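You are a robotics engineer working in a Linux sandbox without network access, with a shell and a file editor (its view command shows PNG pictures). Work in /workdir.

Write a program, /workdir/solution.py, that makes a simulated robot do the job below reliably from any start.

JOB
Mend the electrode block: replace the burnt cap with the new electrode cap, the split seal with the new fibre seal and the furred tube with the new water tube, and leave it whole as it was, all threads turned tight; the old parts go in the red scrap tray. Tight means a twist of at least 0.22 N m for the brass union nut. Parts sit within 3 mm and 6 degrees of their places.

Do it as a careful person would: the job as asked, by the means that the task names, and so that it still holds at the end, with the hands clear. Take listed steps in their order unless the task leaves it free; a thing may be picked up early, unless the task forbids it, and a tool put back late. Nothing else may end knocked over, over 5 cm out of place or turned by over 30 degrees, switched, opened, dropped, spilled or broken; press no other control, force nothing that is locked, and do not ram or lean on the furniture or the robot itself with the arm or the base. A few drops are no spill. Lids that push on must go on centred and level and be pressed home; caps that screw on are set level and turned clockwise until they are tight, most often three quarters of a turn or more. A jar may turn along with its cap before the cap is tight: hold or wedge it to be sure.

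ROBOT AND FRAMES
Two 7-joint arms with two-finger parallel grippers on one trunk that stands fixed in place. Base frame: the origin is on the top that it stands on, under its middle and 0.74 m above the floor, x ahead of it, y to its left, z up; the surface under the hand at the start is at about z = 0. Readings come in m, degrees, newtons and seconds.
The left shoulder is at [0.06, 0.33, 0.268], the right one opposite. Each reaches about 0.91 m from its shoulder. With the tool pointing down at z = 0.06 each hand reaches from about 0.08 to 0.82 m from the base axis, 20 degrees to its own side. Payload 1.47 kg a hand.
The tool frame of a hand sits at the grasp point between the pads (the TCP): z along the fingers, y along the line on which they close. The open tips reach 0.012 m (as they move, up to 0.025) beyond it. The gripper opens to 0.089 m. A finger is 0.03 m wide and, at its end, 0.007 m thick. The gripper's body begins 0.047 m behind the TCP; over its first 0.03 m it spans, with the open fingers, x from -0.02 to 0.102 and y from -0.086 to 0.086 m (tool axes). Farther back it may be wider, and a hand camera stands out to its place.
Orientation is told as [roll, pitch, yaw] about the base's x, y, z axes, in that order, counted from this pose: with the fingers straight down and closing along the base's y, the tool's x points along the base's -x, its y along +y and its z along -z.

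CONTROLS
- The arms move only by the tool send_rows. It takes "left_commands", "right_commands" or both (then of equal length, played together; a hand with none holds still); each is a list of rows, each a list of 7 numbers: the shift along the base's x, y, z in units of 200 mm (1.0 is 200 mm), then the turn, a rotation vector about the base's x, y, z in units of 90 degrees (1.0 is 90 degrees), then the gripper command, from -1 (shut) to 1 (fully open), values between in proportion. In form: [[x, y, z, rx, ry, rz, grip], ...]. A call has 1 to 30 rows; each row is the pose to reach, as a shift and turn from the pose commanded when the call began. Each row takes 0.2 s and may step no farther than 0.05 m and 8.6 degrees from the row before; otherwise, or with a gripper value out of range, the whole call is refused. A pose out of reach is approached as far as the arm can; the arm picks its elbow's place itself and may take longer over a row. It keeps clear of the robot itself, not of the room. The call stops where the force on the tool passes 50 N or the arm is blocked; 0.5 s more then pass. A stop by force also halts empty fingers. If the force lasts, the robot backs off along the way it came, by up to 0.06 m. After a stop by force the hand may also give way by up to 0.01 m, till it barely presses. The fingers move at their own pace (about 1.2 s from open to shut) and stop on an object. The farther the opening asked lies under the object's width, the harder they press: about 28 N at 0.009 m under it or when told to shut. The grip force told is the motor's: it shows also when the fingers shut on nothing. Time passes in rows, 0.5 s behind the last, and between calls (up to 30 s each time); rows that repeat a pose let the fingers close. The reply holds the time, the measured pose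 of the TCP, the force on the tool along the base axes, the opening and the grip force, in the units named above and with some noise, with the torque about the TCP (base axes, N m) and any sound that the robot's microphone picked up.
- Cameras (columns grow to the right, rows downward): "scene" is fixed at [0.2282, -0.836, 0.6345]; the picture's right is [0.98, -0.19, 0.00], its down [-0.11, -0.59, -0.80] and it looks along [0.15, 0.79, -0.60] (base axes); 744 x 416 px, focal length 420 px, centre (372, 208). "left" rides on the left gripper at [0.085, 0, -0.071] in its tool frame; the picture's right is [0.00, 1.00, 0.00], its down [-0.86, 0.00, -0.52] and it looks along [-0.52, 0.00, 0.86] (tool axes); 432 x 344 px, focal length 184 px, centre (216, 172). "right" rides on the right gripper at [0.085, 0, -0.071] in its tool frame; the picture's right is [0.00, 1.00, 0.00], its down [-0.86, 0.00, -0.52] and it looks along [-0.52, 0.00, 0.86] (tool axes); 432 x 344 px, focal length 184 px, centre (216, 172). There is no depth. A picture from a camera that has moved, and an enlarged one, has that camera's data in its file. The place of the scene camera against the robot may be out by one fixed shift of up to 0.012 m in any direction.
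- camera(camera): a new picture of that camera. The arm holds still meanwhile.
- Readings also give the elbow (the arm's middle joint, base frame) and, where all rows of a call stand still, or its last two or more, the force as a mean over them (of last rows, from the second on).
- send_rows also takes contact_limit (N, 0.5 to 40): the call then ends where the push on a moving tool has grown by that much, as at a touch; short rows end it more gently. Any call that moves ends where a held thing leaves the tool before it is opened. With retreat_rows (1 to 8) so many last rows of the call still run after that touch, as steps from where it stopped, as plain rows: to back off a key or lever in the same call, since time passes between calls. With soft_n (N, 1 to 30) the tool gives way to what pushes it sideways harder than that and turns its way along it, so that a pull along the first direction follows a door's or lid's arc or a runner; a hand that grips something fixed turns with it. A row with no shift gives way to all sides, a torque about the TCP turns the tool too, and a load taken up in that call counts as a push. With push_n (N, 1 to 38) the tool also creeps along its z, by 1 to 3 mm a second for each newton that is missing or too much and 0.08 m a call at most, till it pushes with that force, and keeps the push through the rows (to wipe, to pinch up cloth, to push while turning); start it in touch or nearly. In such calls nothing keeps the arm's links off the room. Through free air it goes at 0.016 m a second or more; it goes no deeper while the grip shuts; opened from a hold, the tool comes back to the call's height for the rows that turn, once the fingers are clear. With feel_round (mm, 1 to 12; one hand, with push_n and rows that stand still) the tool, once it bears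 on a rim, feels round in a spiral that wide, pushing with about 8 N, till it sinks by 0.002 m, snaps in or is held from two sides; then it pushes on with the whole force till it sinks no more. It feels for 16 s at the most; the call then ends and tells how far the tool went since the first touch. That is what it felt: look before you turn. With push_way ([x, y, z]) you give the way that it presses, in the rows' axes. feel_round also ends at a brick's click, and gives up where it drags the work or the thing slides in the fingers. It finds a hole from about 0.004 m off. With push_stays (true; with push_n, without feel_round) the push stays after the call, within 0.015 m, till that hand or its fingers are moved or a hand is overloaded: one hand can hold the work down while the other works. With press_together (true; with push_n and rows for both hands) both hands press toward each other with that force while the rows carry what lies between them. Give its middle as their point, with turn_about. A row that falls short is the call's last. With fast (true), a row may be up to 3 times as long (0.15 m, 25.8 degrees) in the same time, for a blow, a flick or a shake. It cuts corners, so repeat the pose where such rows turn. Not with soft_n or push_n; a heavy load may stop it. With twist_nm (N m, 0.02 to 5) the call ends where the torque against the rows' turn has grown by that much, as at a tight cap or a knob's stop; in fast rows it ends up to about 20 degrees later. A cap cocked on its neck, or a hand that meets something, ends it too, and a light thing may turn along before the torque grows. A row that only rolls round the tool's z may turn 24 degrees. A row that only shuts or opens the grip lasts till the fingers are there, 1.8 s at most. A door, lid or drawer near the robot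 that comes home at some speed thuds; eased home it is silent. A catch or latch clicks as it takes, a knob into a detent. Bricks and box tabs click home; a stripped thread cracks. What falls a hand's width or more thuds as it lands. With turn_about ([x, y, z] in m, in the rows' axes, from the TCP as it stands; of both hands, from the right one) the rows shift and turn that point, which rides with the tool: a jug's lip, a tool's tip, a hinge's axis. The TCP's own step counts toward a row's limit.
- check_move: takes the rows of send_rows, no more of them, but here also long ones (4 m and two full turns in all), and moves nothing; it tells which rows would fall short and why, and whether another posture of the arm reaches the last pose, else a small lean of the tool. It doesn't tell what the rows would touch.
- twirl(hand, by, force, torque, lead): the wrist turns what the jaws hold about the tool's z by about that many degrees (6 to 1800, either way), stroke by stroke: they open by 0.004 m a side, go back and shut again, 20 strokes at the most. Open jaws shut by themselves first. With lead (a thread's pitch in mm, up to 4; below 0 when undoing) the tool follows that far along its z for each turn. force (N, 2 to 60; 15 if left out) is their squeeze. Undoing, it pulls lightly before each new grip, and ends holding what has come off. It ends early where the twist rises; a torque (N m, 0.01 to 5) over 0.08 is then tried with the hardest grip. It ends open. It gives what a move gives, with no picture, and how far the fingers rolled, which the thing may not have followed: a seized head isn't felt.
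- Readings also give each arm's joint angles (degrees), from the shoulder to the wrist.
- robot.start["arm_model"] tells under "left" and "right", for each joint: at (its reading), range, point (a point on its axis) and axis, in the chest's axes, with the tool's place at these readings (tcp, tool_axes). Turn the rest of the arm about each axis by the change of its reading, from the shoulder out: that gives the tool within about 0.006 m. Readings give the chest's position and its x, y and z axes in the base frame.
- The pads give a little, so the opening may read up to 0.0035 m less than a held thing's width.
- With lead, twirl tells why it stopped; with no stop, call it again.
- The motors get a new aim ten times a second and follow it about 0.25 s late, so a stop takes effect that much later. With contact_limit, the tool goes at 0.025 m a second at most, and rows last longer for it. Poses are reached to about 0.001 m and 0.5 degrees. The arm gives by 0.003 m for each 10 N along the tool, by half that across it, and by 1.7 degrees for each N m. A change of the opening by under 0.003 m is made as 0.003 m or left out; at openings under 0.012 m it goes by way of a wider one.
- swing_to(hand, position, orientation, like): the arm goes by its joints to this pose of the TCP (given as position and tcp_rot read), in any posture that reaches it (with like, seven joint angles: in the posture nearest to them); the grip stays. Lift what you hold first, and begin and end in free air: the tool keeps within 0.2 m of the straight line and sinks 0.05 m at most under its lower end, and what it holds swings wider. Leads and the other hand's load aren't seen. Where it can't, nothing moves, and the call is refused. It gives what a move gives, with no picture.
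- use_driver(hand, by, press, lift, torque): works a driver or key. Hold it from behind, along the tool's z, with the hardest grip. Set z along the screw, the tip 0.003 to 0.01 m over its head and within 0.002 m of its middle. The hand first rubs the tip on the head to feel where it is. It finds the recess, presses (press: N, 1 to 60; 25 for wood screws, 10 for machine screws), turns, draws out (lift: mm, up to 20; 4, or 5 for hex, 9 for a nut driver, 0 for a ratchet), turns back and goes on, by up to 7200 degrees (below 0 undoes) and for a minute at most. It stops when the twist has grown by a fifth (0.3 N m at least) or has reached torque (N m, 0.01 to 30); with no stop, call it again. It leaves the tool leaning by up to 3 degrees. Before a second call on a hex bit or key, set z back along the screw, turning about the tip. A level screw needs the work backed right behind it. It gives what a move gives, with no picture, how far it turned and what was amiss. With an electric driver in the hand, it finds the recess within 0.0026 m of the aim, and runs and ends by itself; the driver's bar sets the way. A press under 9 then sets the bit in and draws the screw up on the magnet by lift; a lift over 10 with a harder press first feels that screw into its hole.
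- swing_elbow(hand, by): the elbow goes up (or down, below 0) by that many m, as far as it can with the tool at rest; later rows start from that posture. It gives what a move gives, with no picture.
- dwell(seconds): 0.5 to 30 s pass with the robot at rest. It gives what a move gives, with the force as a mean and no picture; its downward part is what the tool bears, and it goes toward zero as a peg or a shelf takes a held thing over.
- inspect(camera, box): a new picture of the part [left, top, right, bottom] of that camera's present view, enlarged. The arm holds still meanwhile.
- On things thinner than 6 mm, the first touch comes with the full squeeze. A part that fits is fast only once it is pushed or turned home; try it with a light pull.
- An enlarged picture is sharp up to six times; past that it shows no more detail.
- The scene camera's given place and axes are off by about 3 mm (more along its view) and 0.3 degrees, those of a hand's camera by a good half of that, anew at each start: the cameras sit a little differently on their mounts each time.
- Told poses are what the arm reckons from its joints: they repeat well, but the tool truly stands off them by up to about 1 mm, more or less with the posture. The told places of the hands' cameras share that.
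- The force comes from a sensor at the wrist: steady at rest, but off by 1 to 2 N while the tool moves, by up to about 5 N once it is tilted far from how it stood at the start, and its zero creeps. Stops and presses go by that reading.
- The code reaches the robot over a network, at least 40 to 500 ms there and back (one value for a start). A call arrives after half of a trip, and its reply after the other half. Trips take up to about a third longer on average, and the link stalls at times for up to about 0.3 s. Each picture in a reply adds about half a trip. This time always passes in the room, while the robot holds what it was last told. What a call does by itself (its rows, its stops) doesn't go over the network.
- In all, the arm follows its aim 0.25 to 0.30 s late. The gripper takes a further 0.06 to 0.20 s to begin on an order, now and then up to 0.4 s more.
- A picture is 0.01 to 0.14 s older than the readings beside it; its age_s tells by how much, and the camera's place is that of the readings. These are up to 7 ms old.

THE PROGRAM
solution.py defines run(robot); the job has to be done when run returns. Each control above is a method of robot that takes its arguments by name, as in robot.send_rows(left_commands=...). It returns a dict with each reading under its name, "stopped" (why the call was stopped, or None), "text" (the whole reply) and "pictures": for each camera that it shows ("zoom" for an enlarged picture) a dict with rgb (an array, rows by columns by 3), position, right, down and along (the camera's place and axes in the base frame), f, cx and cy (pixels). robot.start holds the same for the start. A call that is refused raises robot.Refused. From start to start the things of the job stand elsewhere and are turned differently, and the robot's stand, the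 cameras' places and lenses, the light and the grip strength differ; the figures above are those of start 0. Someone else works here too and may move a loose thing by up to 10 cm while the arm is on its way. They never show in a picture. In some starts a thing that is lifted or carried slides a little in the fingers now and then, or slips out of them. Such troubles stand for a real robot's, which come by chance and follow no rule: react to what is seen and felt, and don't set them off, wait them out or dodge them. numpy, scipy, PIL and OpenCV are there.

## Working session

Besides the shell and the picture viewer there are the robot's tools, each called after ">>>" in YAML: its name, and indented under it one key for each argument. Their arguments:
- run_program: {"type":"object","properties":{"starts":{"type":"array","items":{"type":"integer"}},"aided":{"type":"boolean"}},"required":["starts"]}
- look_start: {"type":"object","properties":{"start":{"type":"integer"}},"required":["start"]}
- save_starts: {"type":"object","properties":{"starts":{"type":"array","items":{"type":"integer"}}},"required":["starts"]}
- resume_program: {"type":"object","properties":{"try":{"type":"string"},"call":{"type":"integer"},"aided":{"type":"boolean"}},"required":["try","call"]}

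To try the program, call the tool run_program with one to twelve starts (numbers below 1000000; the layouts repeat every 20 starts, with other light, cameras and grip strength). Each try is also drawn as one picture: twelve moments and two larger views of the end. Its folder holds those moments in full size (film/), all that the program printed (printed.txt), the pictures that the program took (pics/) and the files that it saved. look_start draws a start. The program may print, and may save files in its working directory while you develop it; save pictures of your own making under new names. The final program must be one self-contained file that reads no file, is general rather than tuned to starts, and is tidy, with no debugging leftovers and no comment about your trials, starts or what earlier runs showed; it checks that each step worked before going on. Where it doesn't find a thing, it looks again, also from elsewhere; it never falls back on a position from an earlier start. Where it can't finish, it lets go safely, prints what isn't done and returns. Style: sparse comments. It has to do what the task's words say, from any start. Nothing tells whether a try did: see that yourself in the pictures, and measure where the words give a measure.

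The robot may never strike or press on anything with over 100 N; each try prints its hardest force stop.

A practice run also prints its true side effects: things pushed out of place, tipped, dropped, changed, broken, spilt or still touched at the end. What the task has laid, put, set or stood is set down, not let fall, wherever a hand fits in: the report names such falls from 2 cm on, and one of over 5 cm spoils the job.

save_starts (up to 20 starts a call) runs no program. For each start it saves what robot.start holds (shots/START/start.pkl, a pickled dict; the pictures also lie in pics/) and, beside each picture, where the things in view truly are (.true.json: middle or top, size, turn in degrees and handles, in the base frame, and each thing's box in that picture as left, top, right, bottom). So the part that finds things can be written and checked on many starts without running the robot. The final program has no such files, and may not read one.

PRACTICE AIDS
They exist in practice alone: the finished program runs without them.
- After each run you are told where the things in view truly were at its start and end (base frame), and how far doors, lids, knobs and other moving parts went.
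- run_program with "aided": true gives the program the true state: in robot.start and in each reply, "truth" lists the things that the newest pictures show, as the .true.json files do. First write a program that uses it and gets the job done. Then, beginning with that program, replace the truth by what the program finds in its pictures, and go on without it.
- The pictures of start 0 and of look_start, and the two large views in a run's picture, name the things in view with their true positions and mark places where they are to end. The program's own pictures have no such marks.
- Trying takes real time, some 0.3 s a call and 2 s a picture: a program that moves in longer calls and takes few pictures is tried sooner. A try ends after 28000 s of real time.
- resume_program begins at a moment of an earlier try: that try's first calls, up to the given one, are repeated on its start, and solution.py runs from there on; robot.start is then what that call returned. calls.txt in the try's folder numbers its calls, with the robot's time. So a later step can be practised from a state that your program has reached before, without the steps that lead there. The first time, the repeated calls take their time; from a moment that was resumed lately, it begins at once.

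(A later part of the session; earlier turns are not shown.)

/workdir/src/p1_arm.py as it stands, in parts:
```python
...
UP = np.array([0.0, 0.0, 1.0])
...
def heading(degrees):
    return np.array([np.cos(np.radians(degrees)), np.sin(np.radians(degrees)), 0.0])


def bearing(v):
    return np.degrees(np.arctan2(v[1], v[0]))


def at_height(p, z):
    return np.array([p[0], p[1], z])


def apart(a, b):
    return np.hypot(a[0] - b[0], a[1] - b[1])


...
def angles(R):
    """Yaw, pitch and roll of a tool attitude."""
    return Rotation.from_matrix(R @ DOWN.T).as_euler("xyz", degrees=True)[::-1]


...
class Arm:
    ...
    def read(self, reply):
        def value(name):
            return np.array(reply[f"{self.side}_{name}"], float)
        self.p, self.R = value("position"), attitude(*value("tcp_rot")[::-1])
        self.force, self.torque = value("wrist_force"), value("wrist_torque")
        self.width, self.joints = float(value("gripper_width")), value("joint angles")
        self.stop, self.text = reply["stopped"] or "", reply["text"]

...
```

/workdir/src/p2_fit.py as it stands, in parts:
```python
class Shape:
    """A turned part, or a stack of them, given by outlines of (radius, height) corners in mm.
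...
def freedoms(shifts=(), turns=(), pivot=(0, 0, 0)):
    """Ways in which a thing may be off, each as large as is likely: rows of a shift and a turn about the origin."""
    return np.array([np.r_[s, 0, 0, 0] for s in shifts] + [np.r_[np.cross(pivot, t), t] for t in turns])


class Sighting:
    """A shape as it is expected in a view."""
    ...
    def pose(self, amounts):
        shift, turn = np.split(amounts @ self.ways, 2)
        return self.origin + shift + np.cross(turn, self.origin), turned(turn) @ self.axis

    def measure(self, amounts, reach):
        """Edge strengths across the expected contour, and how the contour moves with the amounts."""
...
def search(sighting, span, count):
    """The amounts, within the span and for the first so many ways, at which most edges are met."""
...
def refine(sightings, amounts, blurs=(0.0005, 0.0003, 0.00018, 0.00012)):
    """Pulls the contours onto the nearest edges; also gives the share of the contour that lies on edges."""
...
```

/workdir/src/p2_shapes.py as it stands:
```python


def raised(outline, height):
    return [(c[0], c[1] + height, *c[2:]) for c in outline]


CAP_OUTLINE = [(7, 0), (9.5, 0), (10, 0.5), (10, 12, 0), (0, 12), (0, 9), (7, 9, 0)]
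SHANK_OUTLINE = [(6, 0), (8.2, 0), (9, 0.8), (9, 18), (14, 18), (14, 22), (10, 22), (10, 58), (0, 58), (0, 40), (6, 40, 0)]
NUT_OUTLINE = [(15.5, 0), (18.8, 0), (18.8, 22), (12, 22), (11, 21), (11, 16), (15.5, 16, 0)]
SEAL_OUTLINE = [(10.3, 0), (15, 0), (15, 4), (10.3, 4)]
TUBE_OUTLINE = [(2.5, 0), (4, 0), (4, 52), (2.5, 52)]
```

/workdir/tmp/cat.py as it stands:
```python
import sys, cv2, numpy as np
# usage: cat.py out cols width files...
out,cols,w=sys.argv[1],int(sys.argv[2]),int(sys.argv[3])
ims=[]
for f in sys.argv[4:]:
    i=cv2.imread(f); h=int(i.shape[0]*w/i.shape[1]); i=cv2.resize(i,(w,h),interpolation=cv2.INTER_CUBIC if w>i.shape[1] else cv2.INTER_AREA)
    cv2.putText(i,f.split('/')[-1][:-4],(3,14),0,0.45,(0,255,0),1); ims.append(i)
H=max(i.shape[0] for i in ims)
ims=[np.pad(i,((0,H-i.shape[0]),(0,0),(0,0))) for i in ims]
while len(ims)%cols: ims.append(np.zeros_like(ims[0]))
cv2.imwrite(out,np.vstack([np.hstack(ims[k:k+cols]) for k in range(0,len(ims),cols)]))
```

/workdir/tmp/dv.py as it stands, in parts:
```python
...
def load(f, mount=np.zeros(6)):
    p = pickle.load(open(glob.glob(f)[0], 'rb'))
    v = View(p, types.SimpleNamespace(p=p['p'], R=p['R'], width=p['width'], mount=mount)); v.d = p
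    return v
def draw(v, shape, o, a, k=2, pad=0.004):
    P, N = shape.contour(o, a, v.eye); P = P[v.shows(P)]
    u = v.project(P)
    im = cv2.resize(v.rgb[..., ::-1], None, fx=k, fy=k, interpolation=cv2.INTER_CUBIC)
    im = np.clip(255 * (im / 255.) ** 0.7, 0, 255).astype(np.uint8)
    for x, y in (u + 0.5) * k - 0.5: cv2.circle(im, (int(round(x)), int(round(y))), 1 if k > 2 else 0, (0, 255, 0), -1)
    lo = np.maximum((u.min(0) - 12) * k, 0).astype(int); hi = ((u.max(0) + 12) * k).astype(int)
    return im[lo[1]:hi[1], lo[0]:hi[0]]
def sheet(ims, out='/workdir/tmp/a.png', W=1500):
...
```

View /workdir/tmp/a.png

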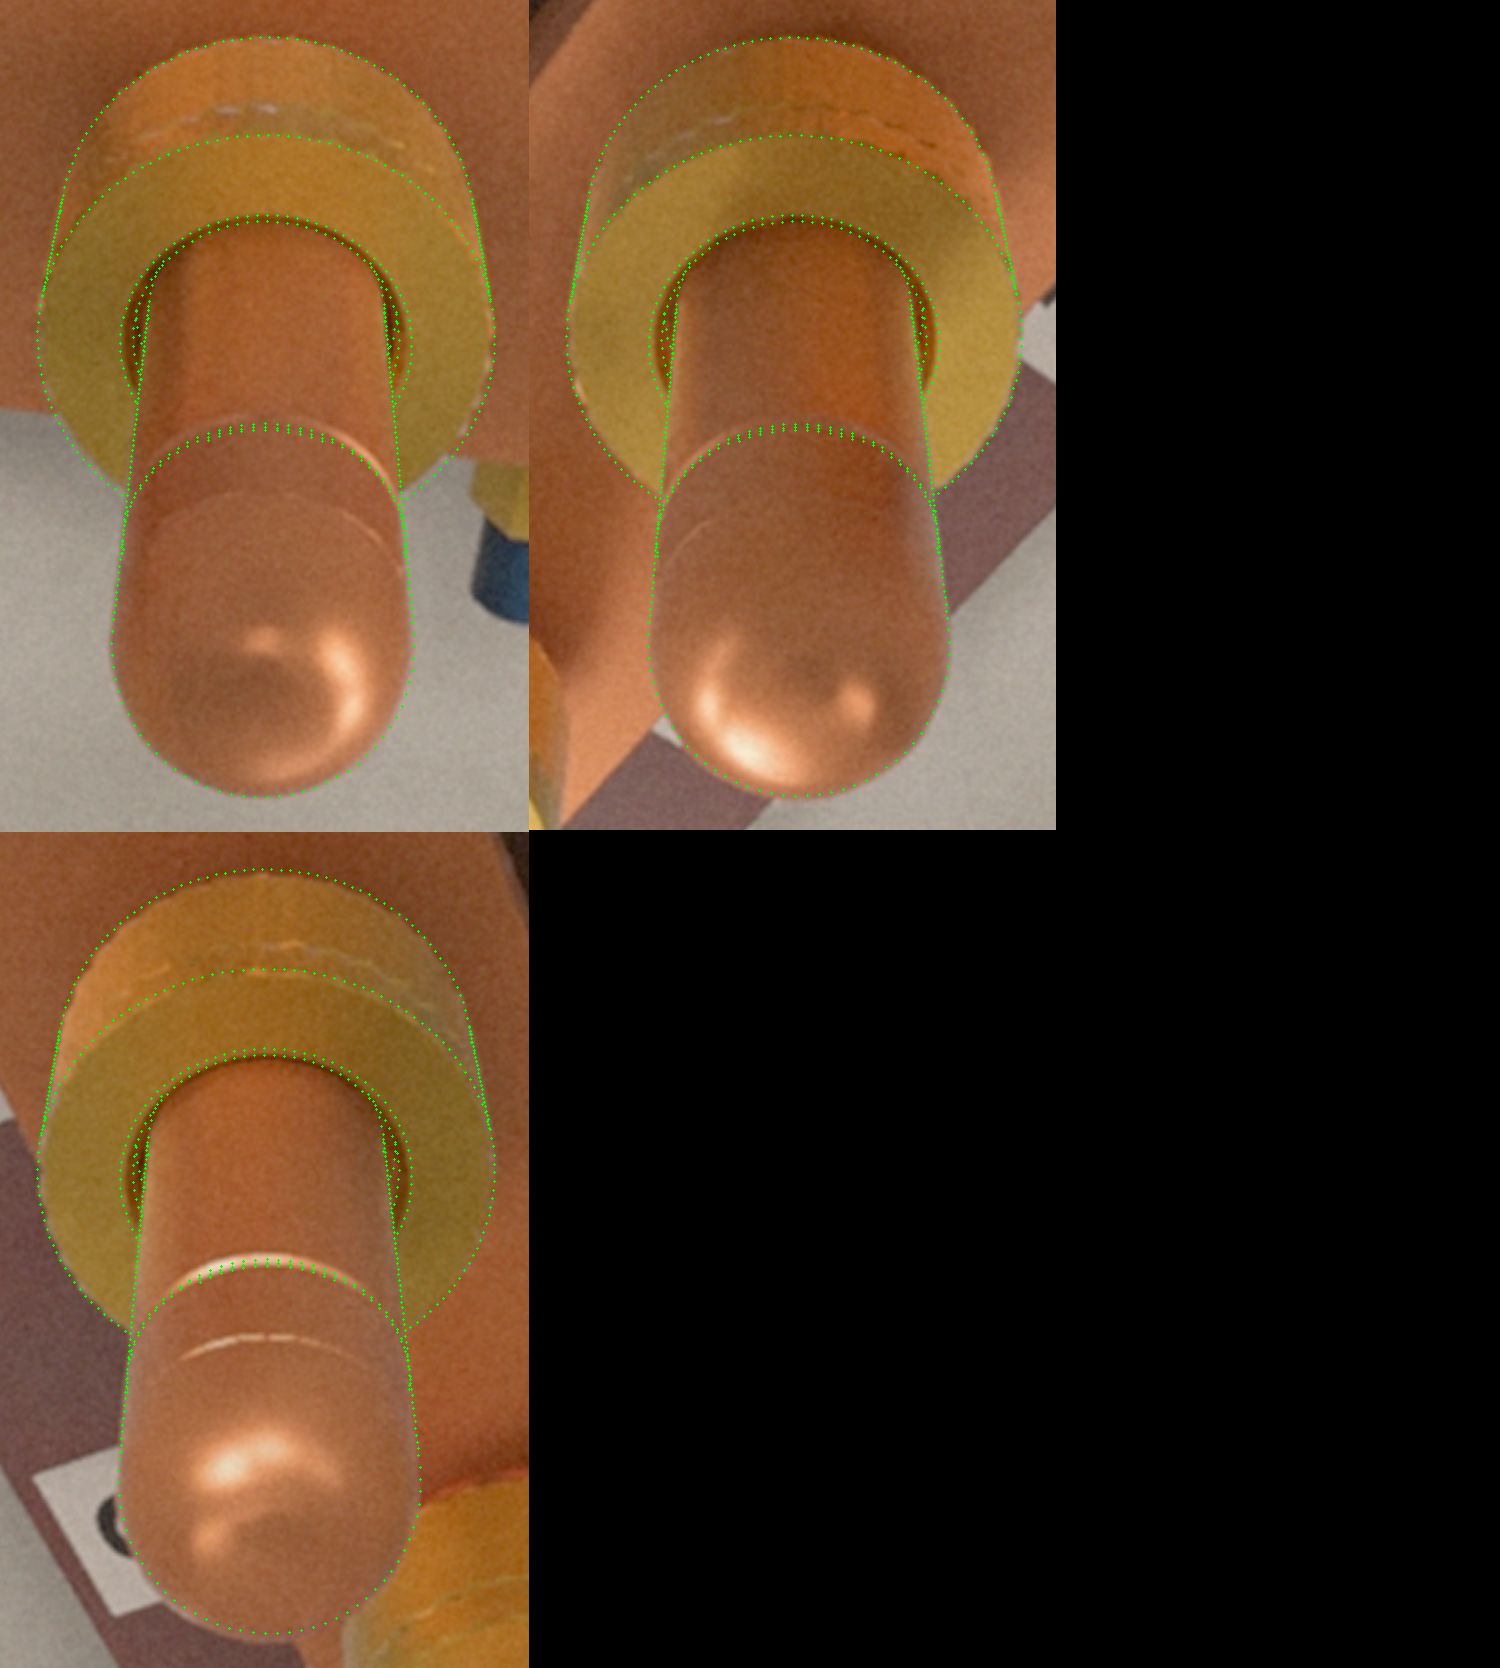

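```bash
cd /workdir && cat > tmp/t3.py <<'EOF'
exec(open('/workdir/tmp/dv.py').read())
D='/workdir/runs/012_start0/'
mL,mR=np.load('/workdir/tmp/mounts.npy')
EL=Shape([raised(NUT_OUTLINE,54),raised(SHANK_OUTLINE,48),raised(CAP_OUTLINE,106),[(0,46),(15,46,0),(15,54,0),(0,54)]],dome=(10,118))
for f in ['01','02','03','08','05','06','07','16','17','39','40','62']:
    v=load(D+f+'*'); v=load(D+f+'*',mL if v.d['side']=='left' else mR)
    o=at_height(v.d['P'],0)
    s=Sighting(EL,v,o,UP,freedoms(np.diag([0.005,0.005,0.002])))
    a=search(s,0.005,2); a,q=refine([s],a)
    s2=Sighting(EL,v,o,UP,freedoms(np.diag([0.005,0.005,0.0001])))
    a2=search(s2,0.005,2); a2,q2=refine([s2],a2)
    print(v.d['name'],v.d['side'],a*[5,5,2],round(q,2),a2*[5,5,.1],round(q2,2),'p',(v.d['p']-o)*1000,angles(v.d['R']),v.d['joints'], v.d.get('age_s'))
EOF
python tmp/t3.py
```

```text
cal right [-0.4   0.95 -0.1 ] 0.75 [-0.44  0.96 -0.01] 0.76 p [ -0.5   0.1 169.9] [-18.    0.2  -0.3] [  30.7  -10.4   11.5  137.9    2.7   52.7 -121.7] 0.017
cal right [-0.6   0.75 -0.14] 0.74 [-0.56  0.79 -0.01] 0.75 p [  0.1  -0.1 169.3] [-138.    -0.5    0.4] [ 19.7 -10.8  22.3 137.8   4.6  52.8  -3.2] 0.019
cal right [-0.32  0.66  0.47] 0.69 [-0.37  0.84  0.02] 0.69 p [  0.1   0.4 170.1] [102.    0.5   0.4] [  7.5 -12.   34.1 137.5   8.   53.3 114.2] 0.04
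burnt_pre right [-0.56  0.86 -0.1 ] 0.76 [-0.59  0.87 -0.  ] 0.76 p [  0.    0.4 192.4] [-10.7  -0.2  -0.2] [   2.7   -3.8   45.9  126.     3.    56.8 -122.4] 0.037
cal left [ 1.74  0.04 -0.66] 0.57 [ 1.41 -0.01 -0.03] 0.6 p [  0.5   0.9 169.5] [ 6.7  0.3 -0.2] [  36.8    7.7   17.2  118.1   -2.3   54.5 -118. ] 0.037
cal left [ 1.39 -0.18  0.64] 0.63 [1.26 0.06 0.02] 0.62 p [  1.3   0.5 169.5] [126.8  -0.2   0.1] [ 42.8   7.8  11.1 117.7  -1.7  54.9   1.7] 0.025
cal left [ 1.25 -0.11  1.05] 0.61 [ 1.05 -0.49  0.02] 0.59 p [  0.3   0.9 169.9] [-113.2   -0.3   -0.1] [ 48.4   7.3   5.3 118.1  -0.5  54.6 120.7] 0.037
cap_done left [0.94 0.05 0.79] 0.59 [1.26 0.13 0.01] 0.59 p [  0.1  -0.4 165.4] [11.6 -0.3 -0.1] [  -4.6   -3.4   52.5  130.2    3.2   51.7 -122.6] 0.038
nut_pre left [ 1.25 -0.02 -0.25] 0.63 [ 1.16  0.06 -0.  ] 0.62 p [ -0.4  -0.1 160.4] [-23.8   0.1   0.1] [   2.9   13.5   53.5  118.3  -13.3   54.5 -140.3] 0.017
nut_done left [ 1.03 -0.49  0.72] 0.61 [ 1.16 -0.25  0.  ] 0.62 p [  0.    0.3 160.2] [69.8 -0.3 -0.1] [-15.1  27.6  76.2 117.1 -31.6  60.  -33.6] 0.038
nut_pre left [ 1.52 -0.04 -0.18] 0.6 [ 1.45  0.02 -0.01] 0.62 p [  0.2  -0.4 160.5] [-27.9   0.3  -0.1] [  -1.4   50.3   79.5  100.6  -51.2   75.3 -117.7] 0.045
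nut_done left [ 1.18  0.37 -0.64] 0.54 [ 1.07  0.17 -0.  ] 0.54 p [  0.5   0.5 159.7] [68.6  0.1 -0.7] [ 10.8  28.9  55.3 104.2 -27.5  60.7 -34.9] 0.029
```

```bash
cd /workdir && cat > tmp/t4.py <<'EOF'
exec(open('/workdir/tmp/dv.py').read())
D='/workdir/runs/012_start0/'
mL,mR=np.load('/workdir/tmp/mounts.npy')
def L(f):
    v=load(D+f+'*'); return load(D+f+'*',mL if v.d['side']=='left' else mR)
ims=[]
for f,k,box in (('28',3,(150,60,440,330)),('31',3,(100,30,340,290)),('35',5,(140,30,300,180)),('23',4,(120,0,320,170)),('30',4,(110,0,330,240)),('51',4,(170,90,270,290)),('15',4,(140,20,300,200))):
    v=L(f); im=v.rgb[box[1]:box[3],box[0]:box[2],::-1]; im=np.clip(255*(im/255.)**0.65,0,255).astype(np.uint8)
    ims.append(cv2.resize(im,None,fx=k*0.7,fy=k*0.7,interpolation=cv2.INTER_CUBIC))
sheet(ims,W=1700)
EOF
python tmp/t4.py
```

```text
(no output)
```

View /workdir/tmp/a.png

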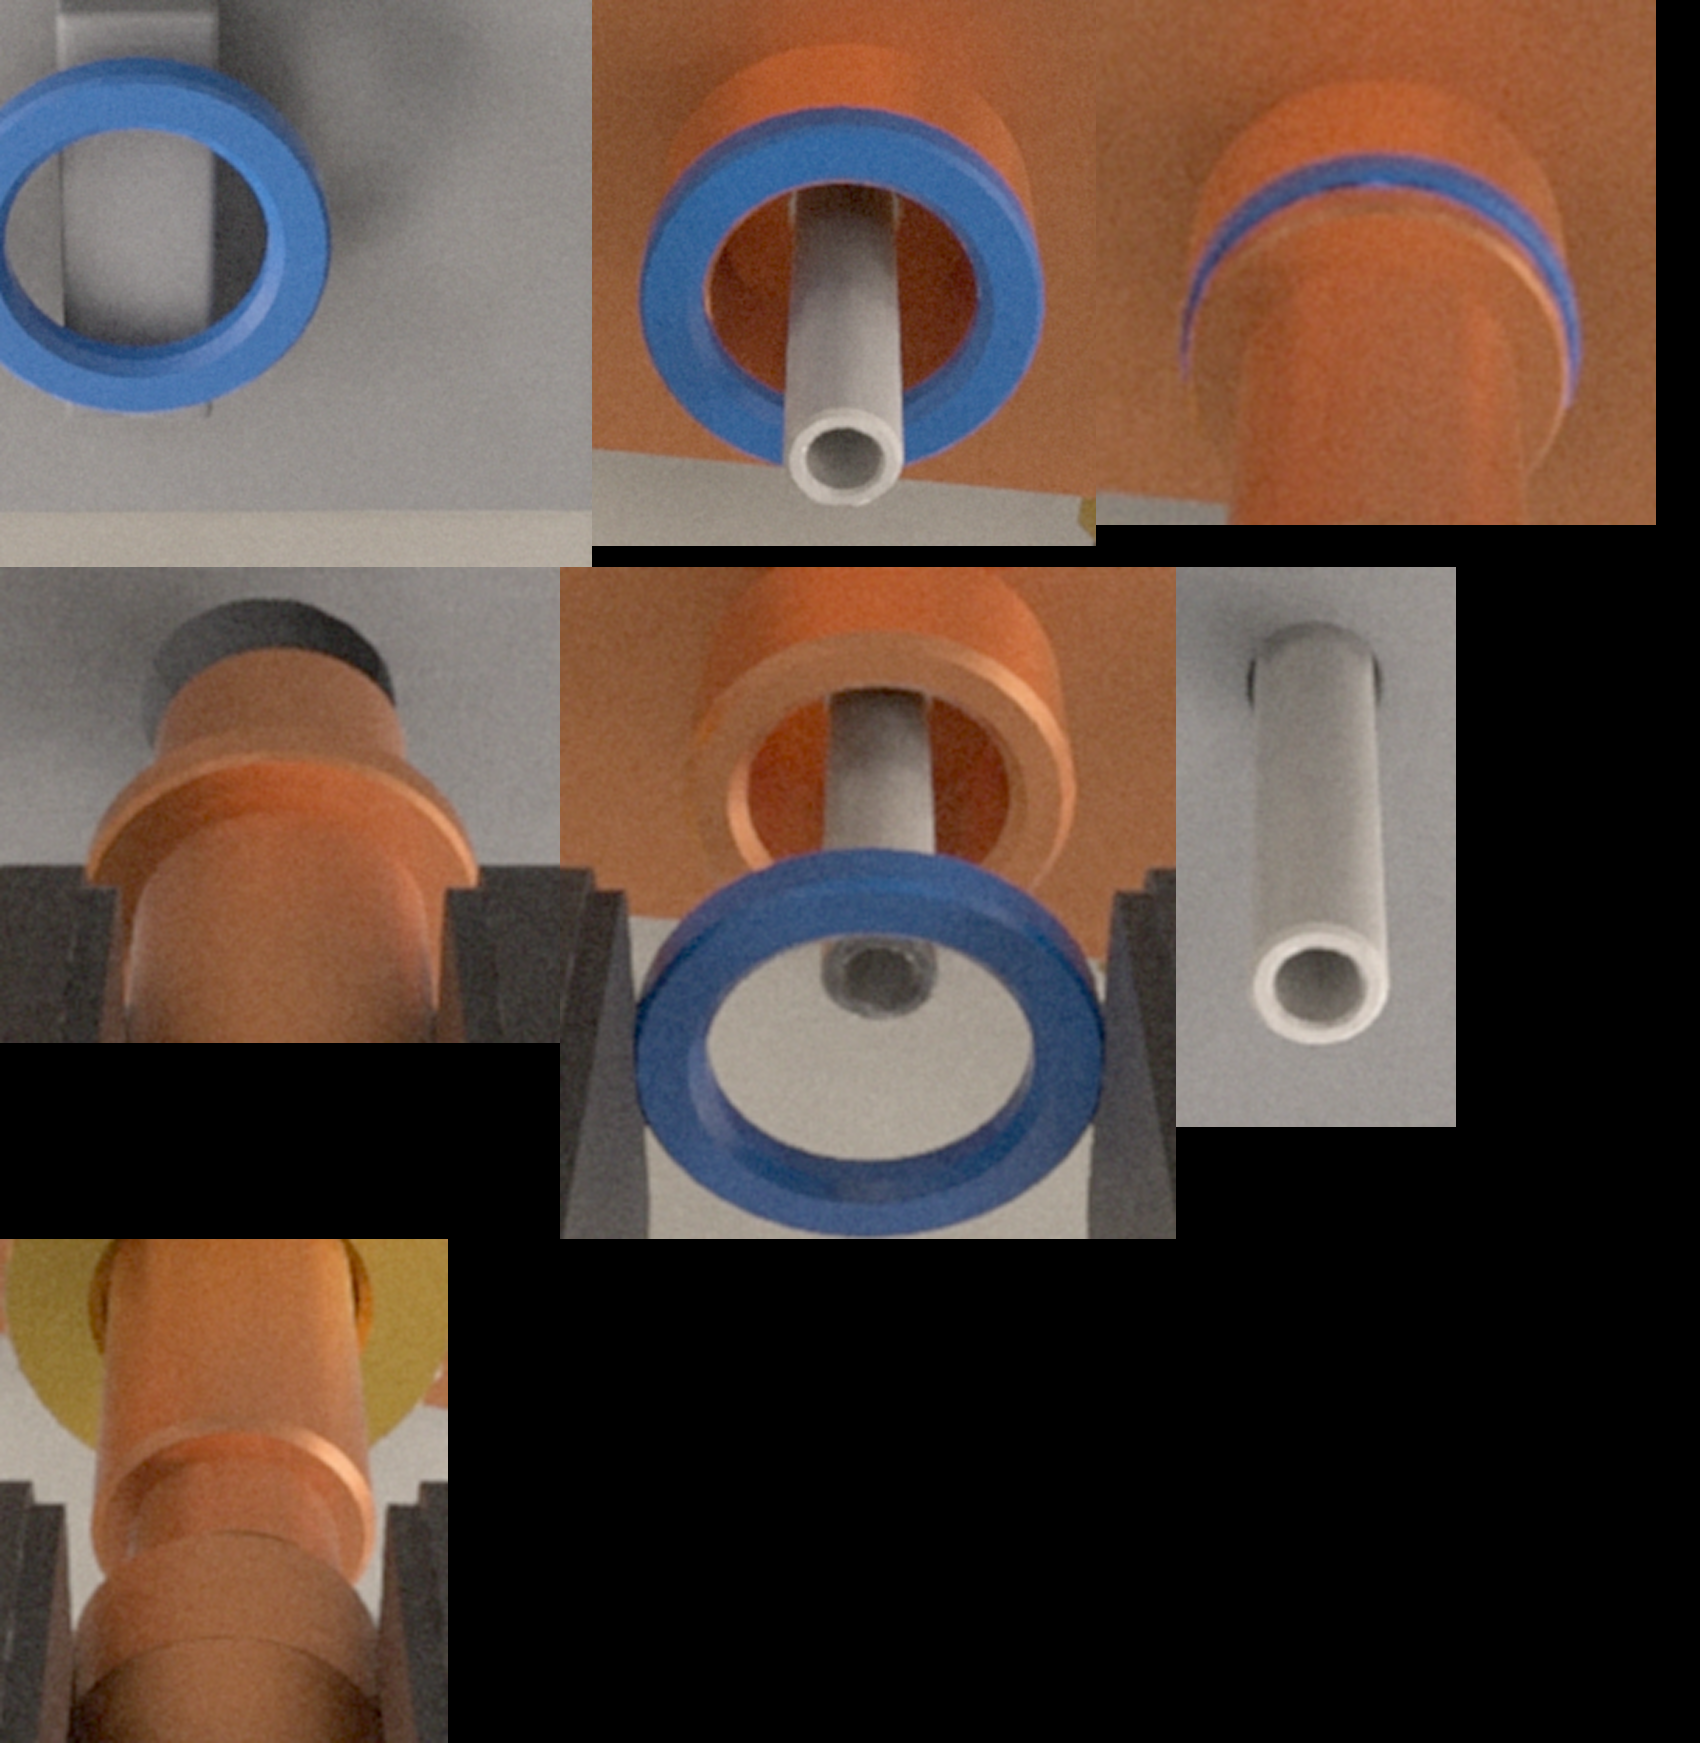

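```bash
cd /workdir && cat > tmp/t5.py <<'EOF'
exec(open('/workdir/tmp/dv.py').read())
D='/workdir/runs/012_start0/'
mL,mR=np.load('/workdir/tmp/mounts.npy')
def L(f):
    v=load(D+f+'*'); return load(D+f+'*',mL if v.d['side']=='left' else mR)
def score(s,a):
    st,off,_=s.measure(a,0.0008); st=st[:,len(off)//2]; return np.mean(st/(st+0.08))
def optimise(make,P,cases,name,rounds=3):
    vs=[]
    for f,z in cases:
        v=L(f)
        if z>=0: o=at_height(v.d['P'],z); ways=freedoms(np.diag([0.005,0.005,0.0004])); ax=UP
        else:
            p,R,w=v.hand; o=p+R@[0,0,-z]; ax=-R[:,2]; ways=freedoms(R.T[[0,2,1]]*np.array([0.003,0.003,0.0005])[:,None],[R[:,1]*0.03],p+R@[0,0,0.018])
        s=Sighting(make(P),v,o,ax,ways); a=search(s,0.004,2); a,q=refine([s],a); vs.append([v,o,ax,ways,a])
    def total(P,keep=False):
        sh=make(P); t=0
        for c in vs:
            s=Sighting(sh,*c[:4]); a,q=refine([s],c[4],(0.00018,0.00012)); t+=score(s,a)
            if keep: c[4]=a; c[5:]=[q]
        return t/len(vs)
    for r in range(rounds):
        for k in P:
            d=0.3/(r+1); xs=P[k]+d*np.arange(-2,3); sc=[total({**P,k:x}) for x in xs]; P[k]=round(float(xs[np.argmax(sc)]),2); total(P,True)
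    print(name,P,total(P))
    for (f,z),c in zip(cases,vs): print('  ',f,(c[4]@c[3])[:3]*0+((Sighting(make(P),*c[:4]).pose(c[4])[0]-c[1])*1000),round(c[5],2))
    return [draw(c[0],make(P),*Sighting(make(P),*c[:4]).pose(c[4]),2) for c in vs]
ims=[]
which=sys.argv[1]
if which=='seal':
    ims+=optimise(lambda P:Shape([[(P['b'],0),(P['o'],0),(P['o'],4-P['c']),(P['o']-P['c'],4),(P['b']+P['i'],4),(P['b'],4-P['i'])]]),dict(b=10,o=15,c=0.9,i=1.2),[('28',.026),('30',-0.0255),('29',-0.0255),('26',-0.026),('31',.062),('47',.062)],'seal')
if which=='nut':
    ims+=optimise(lambda P:Shape([[(P['s'],0),(P['o'],0),(P['o'],16,0),(P['k'],16,0),(P['k'],22),(P['b']+P['i'],22),(P['b'],22-P['i']),(P['b'],P['h']),(P['s'],P['h'],0)]]),dict(s=16,o=19,k=18.8,b=11,i=1,h=16),[('36',0),('59',0),('19',-0.032),('42',-0.032),('38',-0.032)],'nut')
if which=='cap':
    ims+=optimise(lambda P:Shape([[(7,0),(P['o'],0),(P['o'],P['h']),(P['o'],12,0),(0,12),(0,9),(7,9,0)]],dome=(P['d'],P['z'])),dict(o=10,h=9,d=10,z=12),[('13',0),('14',-0.0274),('15',-0.0274),('10',-0.0264)],'cap')
    ims+=optimise(lambda P:Shape([[(P['b'],0),(P['o'],0),(P['o'],52-P['c']),(P['o']-P['c'],52),(P['b']+P['c'],52),(P['b'],52-P['c'])]],screens=[[(4.5,0),(20,0),(20,14),(4.5,14)]]),dict(b=2.5,o=4,c=0.4),[('51',0.006),('52',-0.0632)],'tube')
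    ims+=optimise(lambda P:Shape([[(P['b'],P['h']),(P['b']+0.01,10,0),(20,10,0),(20,P['h'],0)]]),dict(b=10.25,h=20),[('22',0),('45',0)],'hole')
if which=='shank':
    ims+=optimise(lambda P:Shape([[(6,0),(P['s'],0),(P['s'],18,0),(P['k'],18),(P['k'],22-P['c']),(P['k']-P['c'],22),(10,22),(10,58-P['e']),(10-P['e'],58),(0,58),(0,40),(6,40,0)],[(7,58,0),(10,58),(10,P['h']),(10,70,0),(0,70),(0,58)]],dome=(10,70)),dict(s=9,k=14,c=0.8,e=0.8,h=67),[('23',-0.06),('46',-0.06),('34',-0.06),('57',-0.06)],'shank')
sheet(ims,'/workdir/tmp/%s.png'%which)
EOF
nproc; for w in seal nut cap shank; do OMP_NUM_THREADS=1 python tmp/t5.py $w > tmp/$w.txt 2>&1 & done; wait; cat tmp/seal.txt tmp/nut.txt tmp/cap.txt tmp/shank.txt; python -c "
import cv2,numpy as np
cv2.imwrite('tmp/a.png',np.vstack([cv2.imread('tmp/%s.png'%w) for w in ('seal','cap','shank')]))"
```

```text
2
seal {'b': 10.15, 'o': 14.7, 'c': 0.45, 'i': 0.9} 0.6522628017502626
   28 [ 1.53  1.19 -0.45] 0.72
   30 [-0.4   0.55 -1.46] 0.7
   29 [ 1.17  0.13 -1.1 ] 0.8
   26 [-0.1   0.85 -1.41] 0.8
   31 [-0.86 -0.66 -0.21] 0.63
   47 [-1.08  1.75 -0.06] 0.71
nut {'s': 16.0, 'o': 18.55, 'k': 18.45, 'b': 10.7, 'i': 1.0, 'h': 16.9} 0.5827482975608625
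   36 [ 0.85  0.31 -0.54] 0.73
   59 [ 1.06 -0.21 -0.39] 0.79
   19 [ 1.41  0.52 -1.01] 0.89
   42 [ 2.32 -0.02 -0.94] 0.87
   38 [ 0.22 -0.2  -1.54] 0.78
cap {'o': 9.75, 'h': 9.0, 'd': 9.75, 'z': 13.1} 0.642311010054798
   13 [ 1.14  0.16 -0.08] 0.88
   14 [ 1.14 -0.02 -0.87] 0.91
   15 [ 1.85  0.36 -1.16] 0.93
   10 [-0.48  0.65 -1.21] 0.98
tube {'b': 2.5, 'o': 4.0, 'c': 0.1} 0.5241963408105341
   51 [ 0.53  0.09 -0.09] 0.84
   52 [-1.83 -1.3  -0.04] 0.77
hole {'b': 10.2, 'h': 19.05} 0.6093407738232768
   22 [-0.07 -0.31 -0.04] 0.8
   45 [-0.2  -0.01 -0.07] 0.8
shank {'s': 9.5, 'k': 13.95, 'c': 0.1, 'e': 0.4, 'h': 67.1} 0.5644190232680122
   23 [ 0.88  0.86 -1.66] 0.77
   46 [ 1.26  0.51 -1.35] 0.78
   34 [ 0.83  0.06 -1.25] 0.74
   57 [ 1.24  0.47 -0.85] 0.75
```

View /workdir/tmp/a.png

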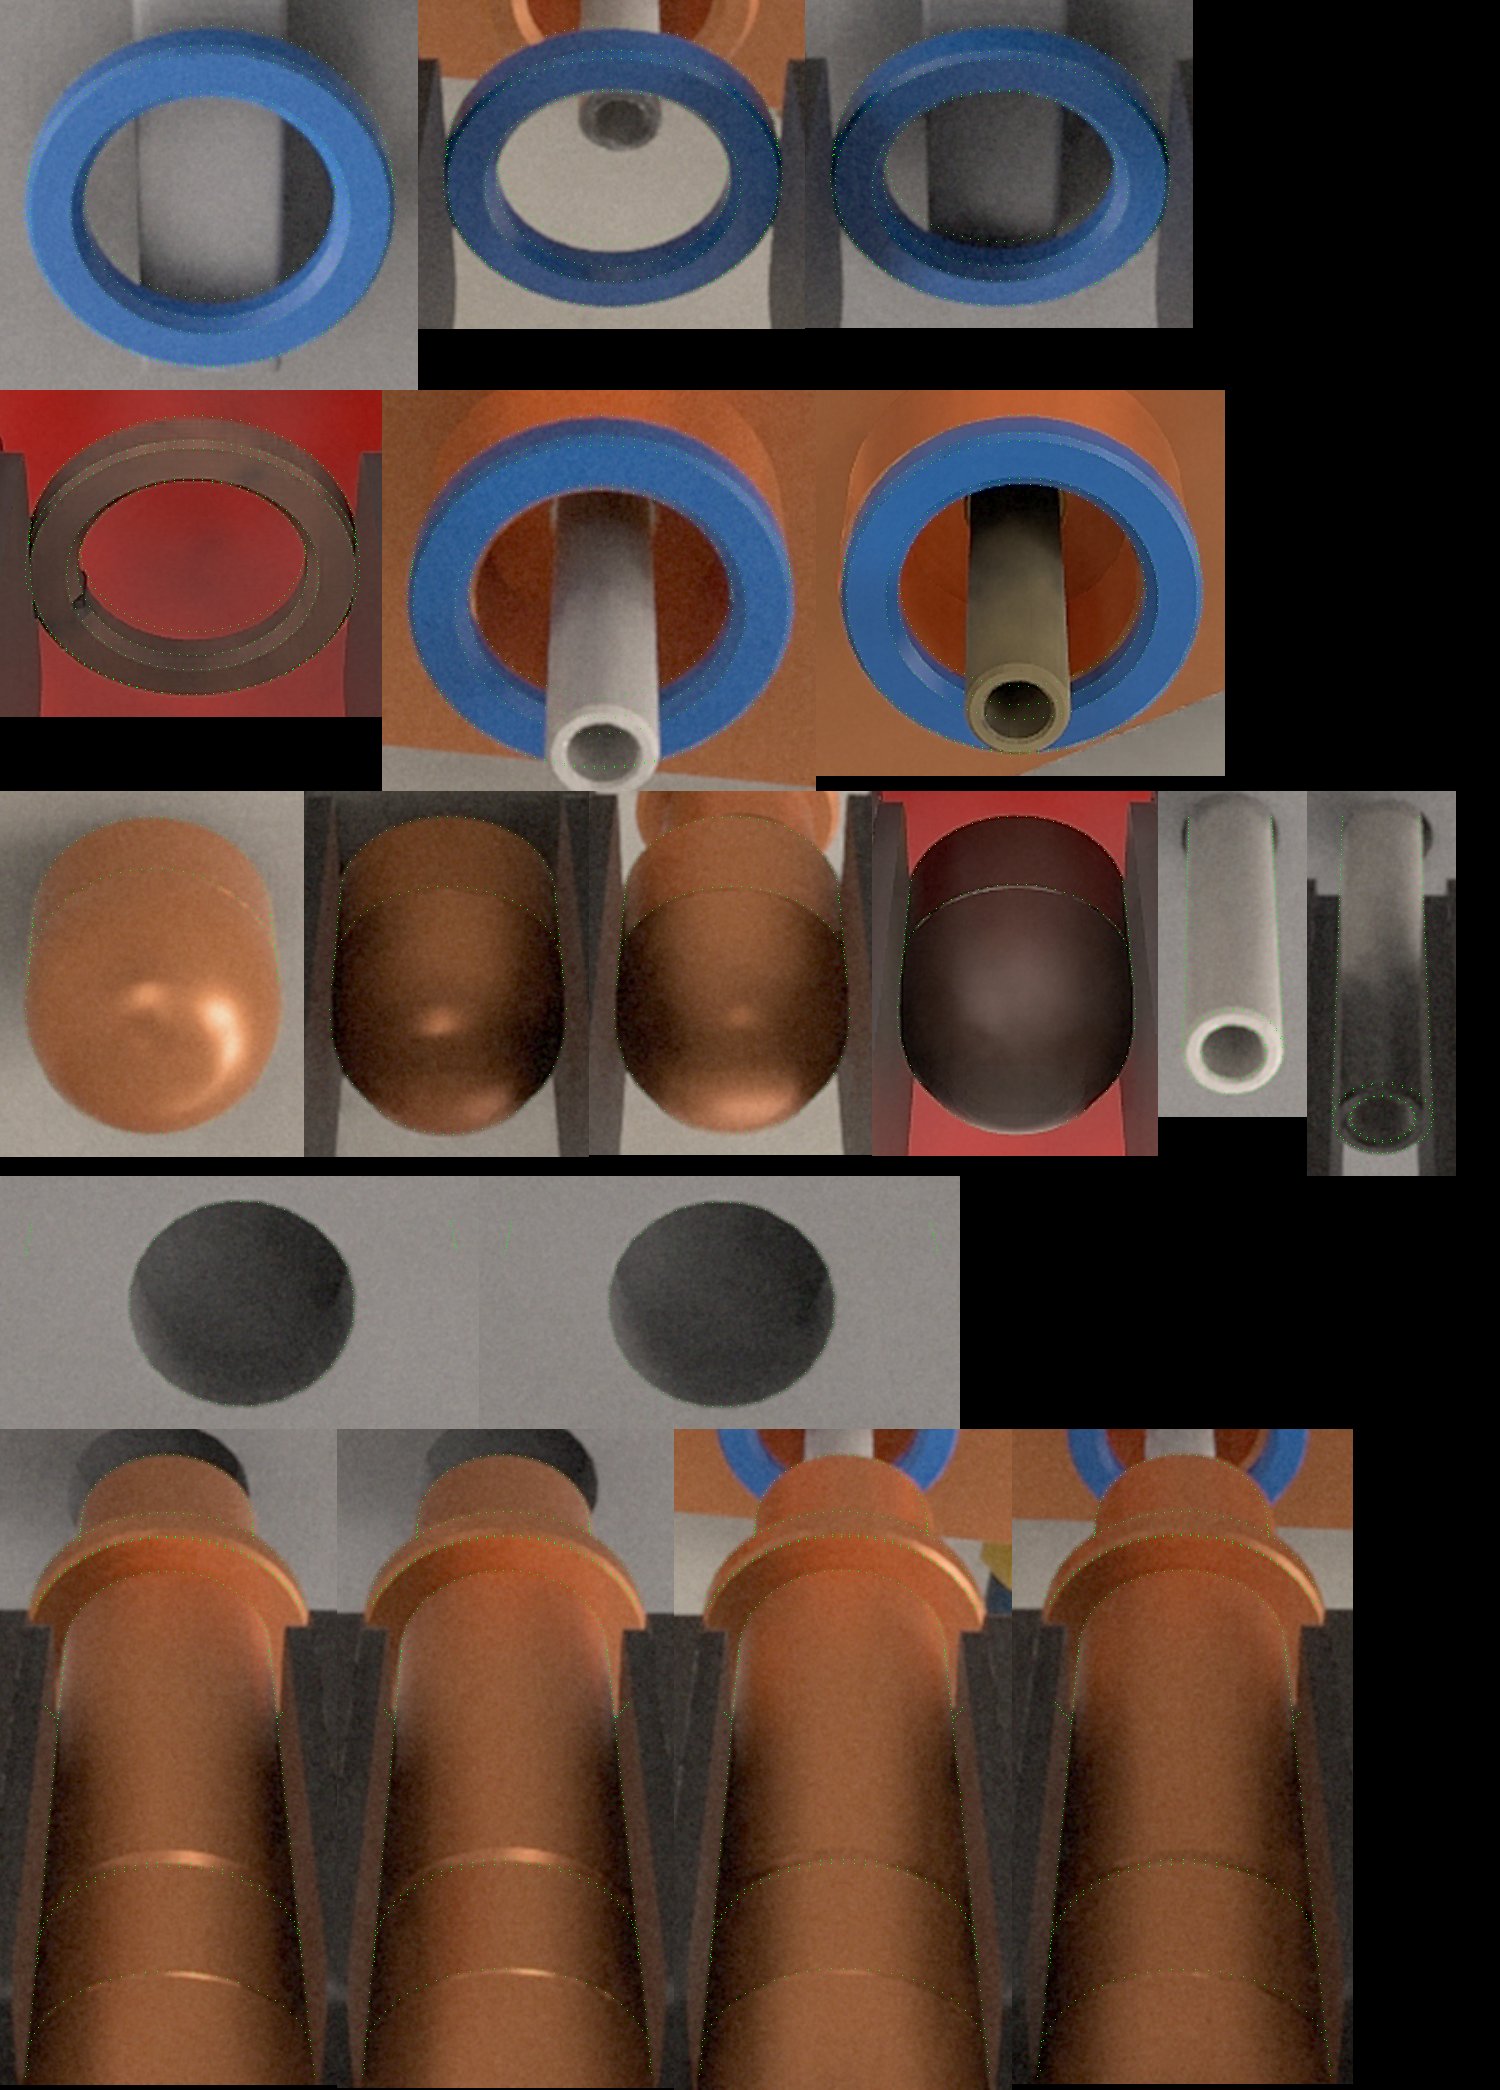

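```bash
cd /workdir && cat > tmp/t6.py <<'EOF'
exec(open('/workdir/tmp/dv.py').read())
import json
LS,RS=np.array([.06,.33,0]),np.array([.06,-.33,0])
G={}
for n in range(20):
    T={}
    for f in glob.glob(f'/workdir/shots/{n}/pics/*.true.json'):
        J=json.load(open(f)); J=J if isinstance(J,list) else J['things']
        for t in J:
            c=t.get('centre',t.get('top'))
            if c[2]<0.04 or t['name']=='burnt cap': T[t['name']]=(np.array(c),t.get('yaw',t.get('turn')))
    s=f'{n:2d} '
    if 'water tube' in T and 'fibre seal' not in T:
        c,y=T['water tube']; T['fibre seal']=(c-0.06*heading(y)-0.12*heading(y+90),y)
    for k in ('burnt cap','electrode cap','fibre seal','water tube','scrap tray'):
        if k in T:
            c,y=T[k]; s+=f'{k.split()[-1]}({c[0]:.2f},{c[1]:+.2f}) L{apart(c,LS):.2f} R{apart(c,RS):.2f}'+(f' yaw{y:.0f}' if k in('fibre seal','scrap tray') else '')+(f' az{bearing(c-LS):.0f}' if k=='fibre seal' else '')+' | '
        else: s+=k+' ? | '
    print(s); G[n]=T
pickle.dump(G,open('/workdir/tmp/G.pkl','wb'))
EOF
python tmp/t6.py; python tmp/cat.py tmp/a.png 4 400 shots/{0,1,2,3,4,5,6,7,8,9,10,11,12,13,14,15,16,17,18,19}/pics/*_scene.png
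```

```text
 0 cap(0.35,+0.01) L0.44 R0.44 | cap(0.21,+0.05) L0.32 R0.41 | seal(0.27,+0.32) L0.21 R0.68 yaw-116 az-3 | tube(0.35,+0.21) L0.31 R0.61 | tray(0.26,-0.37) L0.73 R0.20 yaw-117 | 
 1 cap(0.40,+0.15) L0.38 R0.59 | cap(0.51,-0.04) L0.58 R0.53 | seal(0.23,+0.45) L0.20 R0.80 yaw-104 az36 | tube(0.33,+0.36) L0.27 R0.74 | tray(0.37,-0.25) L0.65 R0.32 yaw-109 | 
 2 cap(0.40,+0.10) L0.41 R0.55 | cap(0.20,+0.37) L0.14 R0.71 | seal(0.30,+0.35) L0.24 R0.72 yaw-86 az5 | tube(0.43,+0.30) L0.37 R0.73 | tray(0.31,-0.29) L0.67 R0.25 yaw-110 | 
 3 cap(0.40,+0.10) L0.41 R0.55 | cap(0.31,-0.04) L0.45 R0.38 | seal(0.24,+0.36) L0.19 R0.71 yaw-66 az9 | tube(0.38,+0.35) L0.32 R0.76 | tray(0.28,-0.27) L0.64 R0.23 yaw-104 | 
 4 cap(0.35,+0.06) L0.40 R0.48 | cap(0.23,-0.05) L0.42 R0.33 | seal(0.28,+0.32) L0.22 R0.68 yaw-83 az-3 | tube(0.40,+0.27) L0.35 R0.69 | tray(0.23,-0.27) L0.63 R0.17 yaw-68 | 
 5 cap(0.40,+0.10) L0.41 R0.55 | cap(0.23,+0.05) L0.32 R0.42 | seal(0.22,+0.36) L0.16 R0.71 yaw-85 az12 | tube(0.35,+0.32) L0.29 R0.71 | tray(0.29,-0.27) L0.64 R0.24 yaw-108 | 
 6 cap(0.35,+0.20) L0.32 R0.61 | cap(0.10,+0.17) L0.16 R0.51 | seal(0.26,+0.50) L0.26 R0.85 yaw-95 az40 | tube(0.38,+0.43) L0.33 R0.82 | tray(0.24,-0.22) L0.58 R0.21 yaw-77 | 
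 7 cap(0.40,+0.01) L0.47 R0.48 | cap(0.50,-0.17) L0.67 R0.47 | seal(0.23,+0.30) L0.18 R0.66 yaw-107 az-9 | tube(0.33,+0.21) L0.30 R0.60 | tray(0.23,-0.37) L0.72 R0.17 yaw-89 | 
 8 cap(0.40,+0.15) L0.38 R0.59 | cap(0.17,+0.38) L0.12 R0.71 | seal(0.33,+0.44) L0.29 R0.81 yaw-86 az22 | tube(0.46,+0.39) L0.40 R0.82 | tray(0.23,-0.18) L0.54 R0.23 yaw-94 | 
 9 cap(0.40,+0.10) L0.41 R0.55 | cap(0.55,-0.10) L0.65 R0.54 | seal(0.32,+0.34) L0.26 R0.72 yaw-71 az2 | tube(0.46,+0.32) L0.40 R0.76 | tray(0.34,-0.32) L0.71 R0.28 yaw-92 | 
10 cap(0.40,+0.15) L0.38 R0.59 | cap(0.26,+0.15) L0.27 R0.52 | seal(0.30,+0.46) L0.27 R0.82 yaw-111 az27 | tube(0.40,+0.36) L0.34 R0.76 | tray(0.37,-0.23) L0.64 R0.32 yaw-82 | 
11 cap(0.35,+0.06) L0.40 R0.48 | cap(0.12,-0.01) L0.34 R0.32 | seal(0.30,+0.30) L0.25 R0.67 yaw-94 az-8 | tube(0.42,+0.23) L0.37 R0.66 | tray(0.22,-0.25) L0.60 R0.18 yaw-66 | 
12 cap(0.35,+0.10) L0.37 R0.52 | cap(0.12,+0.21) L0.14 R0.54 | seal(0.28,+0.35) L0.22 R0.72 yaw-78 az5 | tube(0.41,+0.32) L0.35 R0.73 | tray(0.29,-0.35) L0.72 R0.23 yaw-58 | 
13 cap(0.40,+0.01) L0.47 R0.48 | cap(0.54,+0.00) L0.58 R0.58 | seal(0.28,+0.29) L0.22 R0.65 yaw-90 az-11 | tube(0.40,+0.23) L0.36 R0.65 | tray(0.30,-0.40) L0.77 R0.25 yaw-119 | 
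14 cap(0.40,+0.15) L0.38 R0.59 | cap(0.23,+0.10) L0.28 R0.46 | seal(0.20,+0.34) L0.14 R0.68 yaw-64 az2 | tube(0.34,+0.34) L0.28 R0.72 | tray(0.26,-0.24) L0.60 R0.22 yaw-95 | 
15 cap(0.40,-0.10) L0.54 R0.41 | cap(0.23,-0.22) L0.58 R0.20 | seal(0.18,+0.12) L0.24 R0.47 yaw-79 az-60 | tube(0.31,+0.09) L0.35 R0.49 | tray(0.36,-0.54) L0.92 R0.37 yaw-113 | 
16 cap(0.40,-0.10) L0.54 R0.41 | cap(0.49,-0.06) L0.58 R0.51 | seal(0.22,+0.21) L0.20 R0.56 yaw-110 az-37 | tube(0.31,+0.11) L0.33 R0.51 | tray(0.23,-0.43) L0.78 R0.19 yaw-124 | 
17 cap(0.40,+0.20) L0.36 R0.63 | cap(0.57,+0.10) L0.56 R0.66 | seal(0.31,+0.45) L0.27 R0.82 yaw-78 az26 | tube(0.44,+0.41) L0.39 R0.83 | tray(0.23,-0.22) L0.57 R0.20 yaw-58 | 
18 cap(0.40,+0.06) L0.44 R0.51 | cap(0.29,+0.10) L0.33 R0.48 | seal(0.32,+0.28) L0.26 R0.66 yaw-74 az-12 | tube(0.45,+0.25) L0.40 R0.70 | tray(0.22,-0.12) L0.48 R0.26 yaw-105 | 
19 cap(0.40,+0.06) L0.44 R0.51 | cap(0.10,+0.19) L0.15 R0.52 | seal(0.34,+0.31) L0.28 R0.70 yaw-99 az-4 | tube(0.45,+0.23) L0.40 R0.68 | tray(0.30,-0.40) L0.76 R0.25 yaw-77 | 
```

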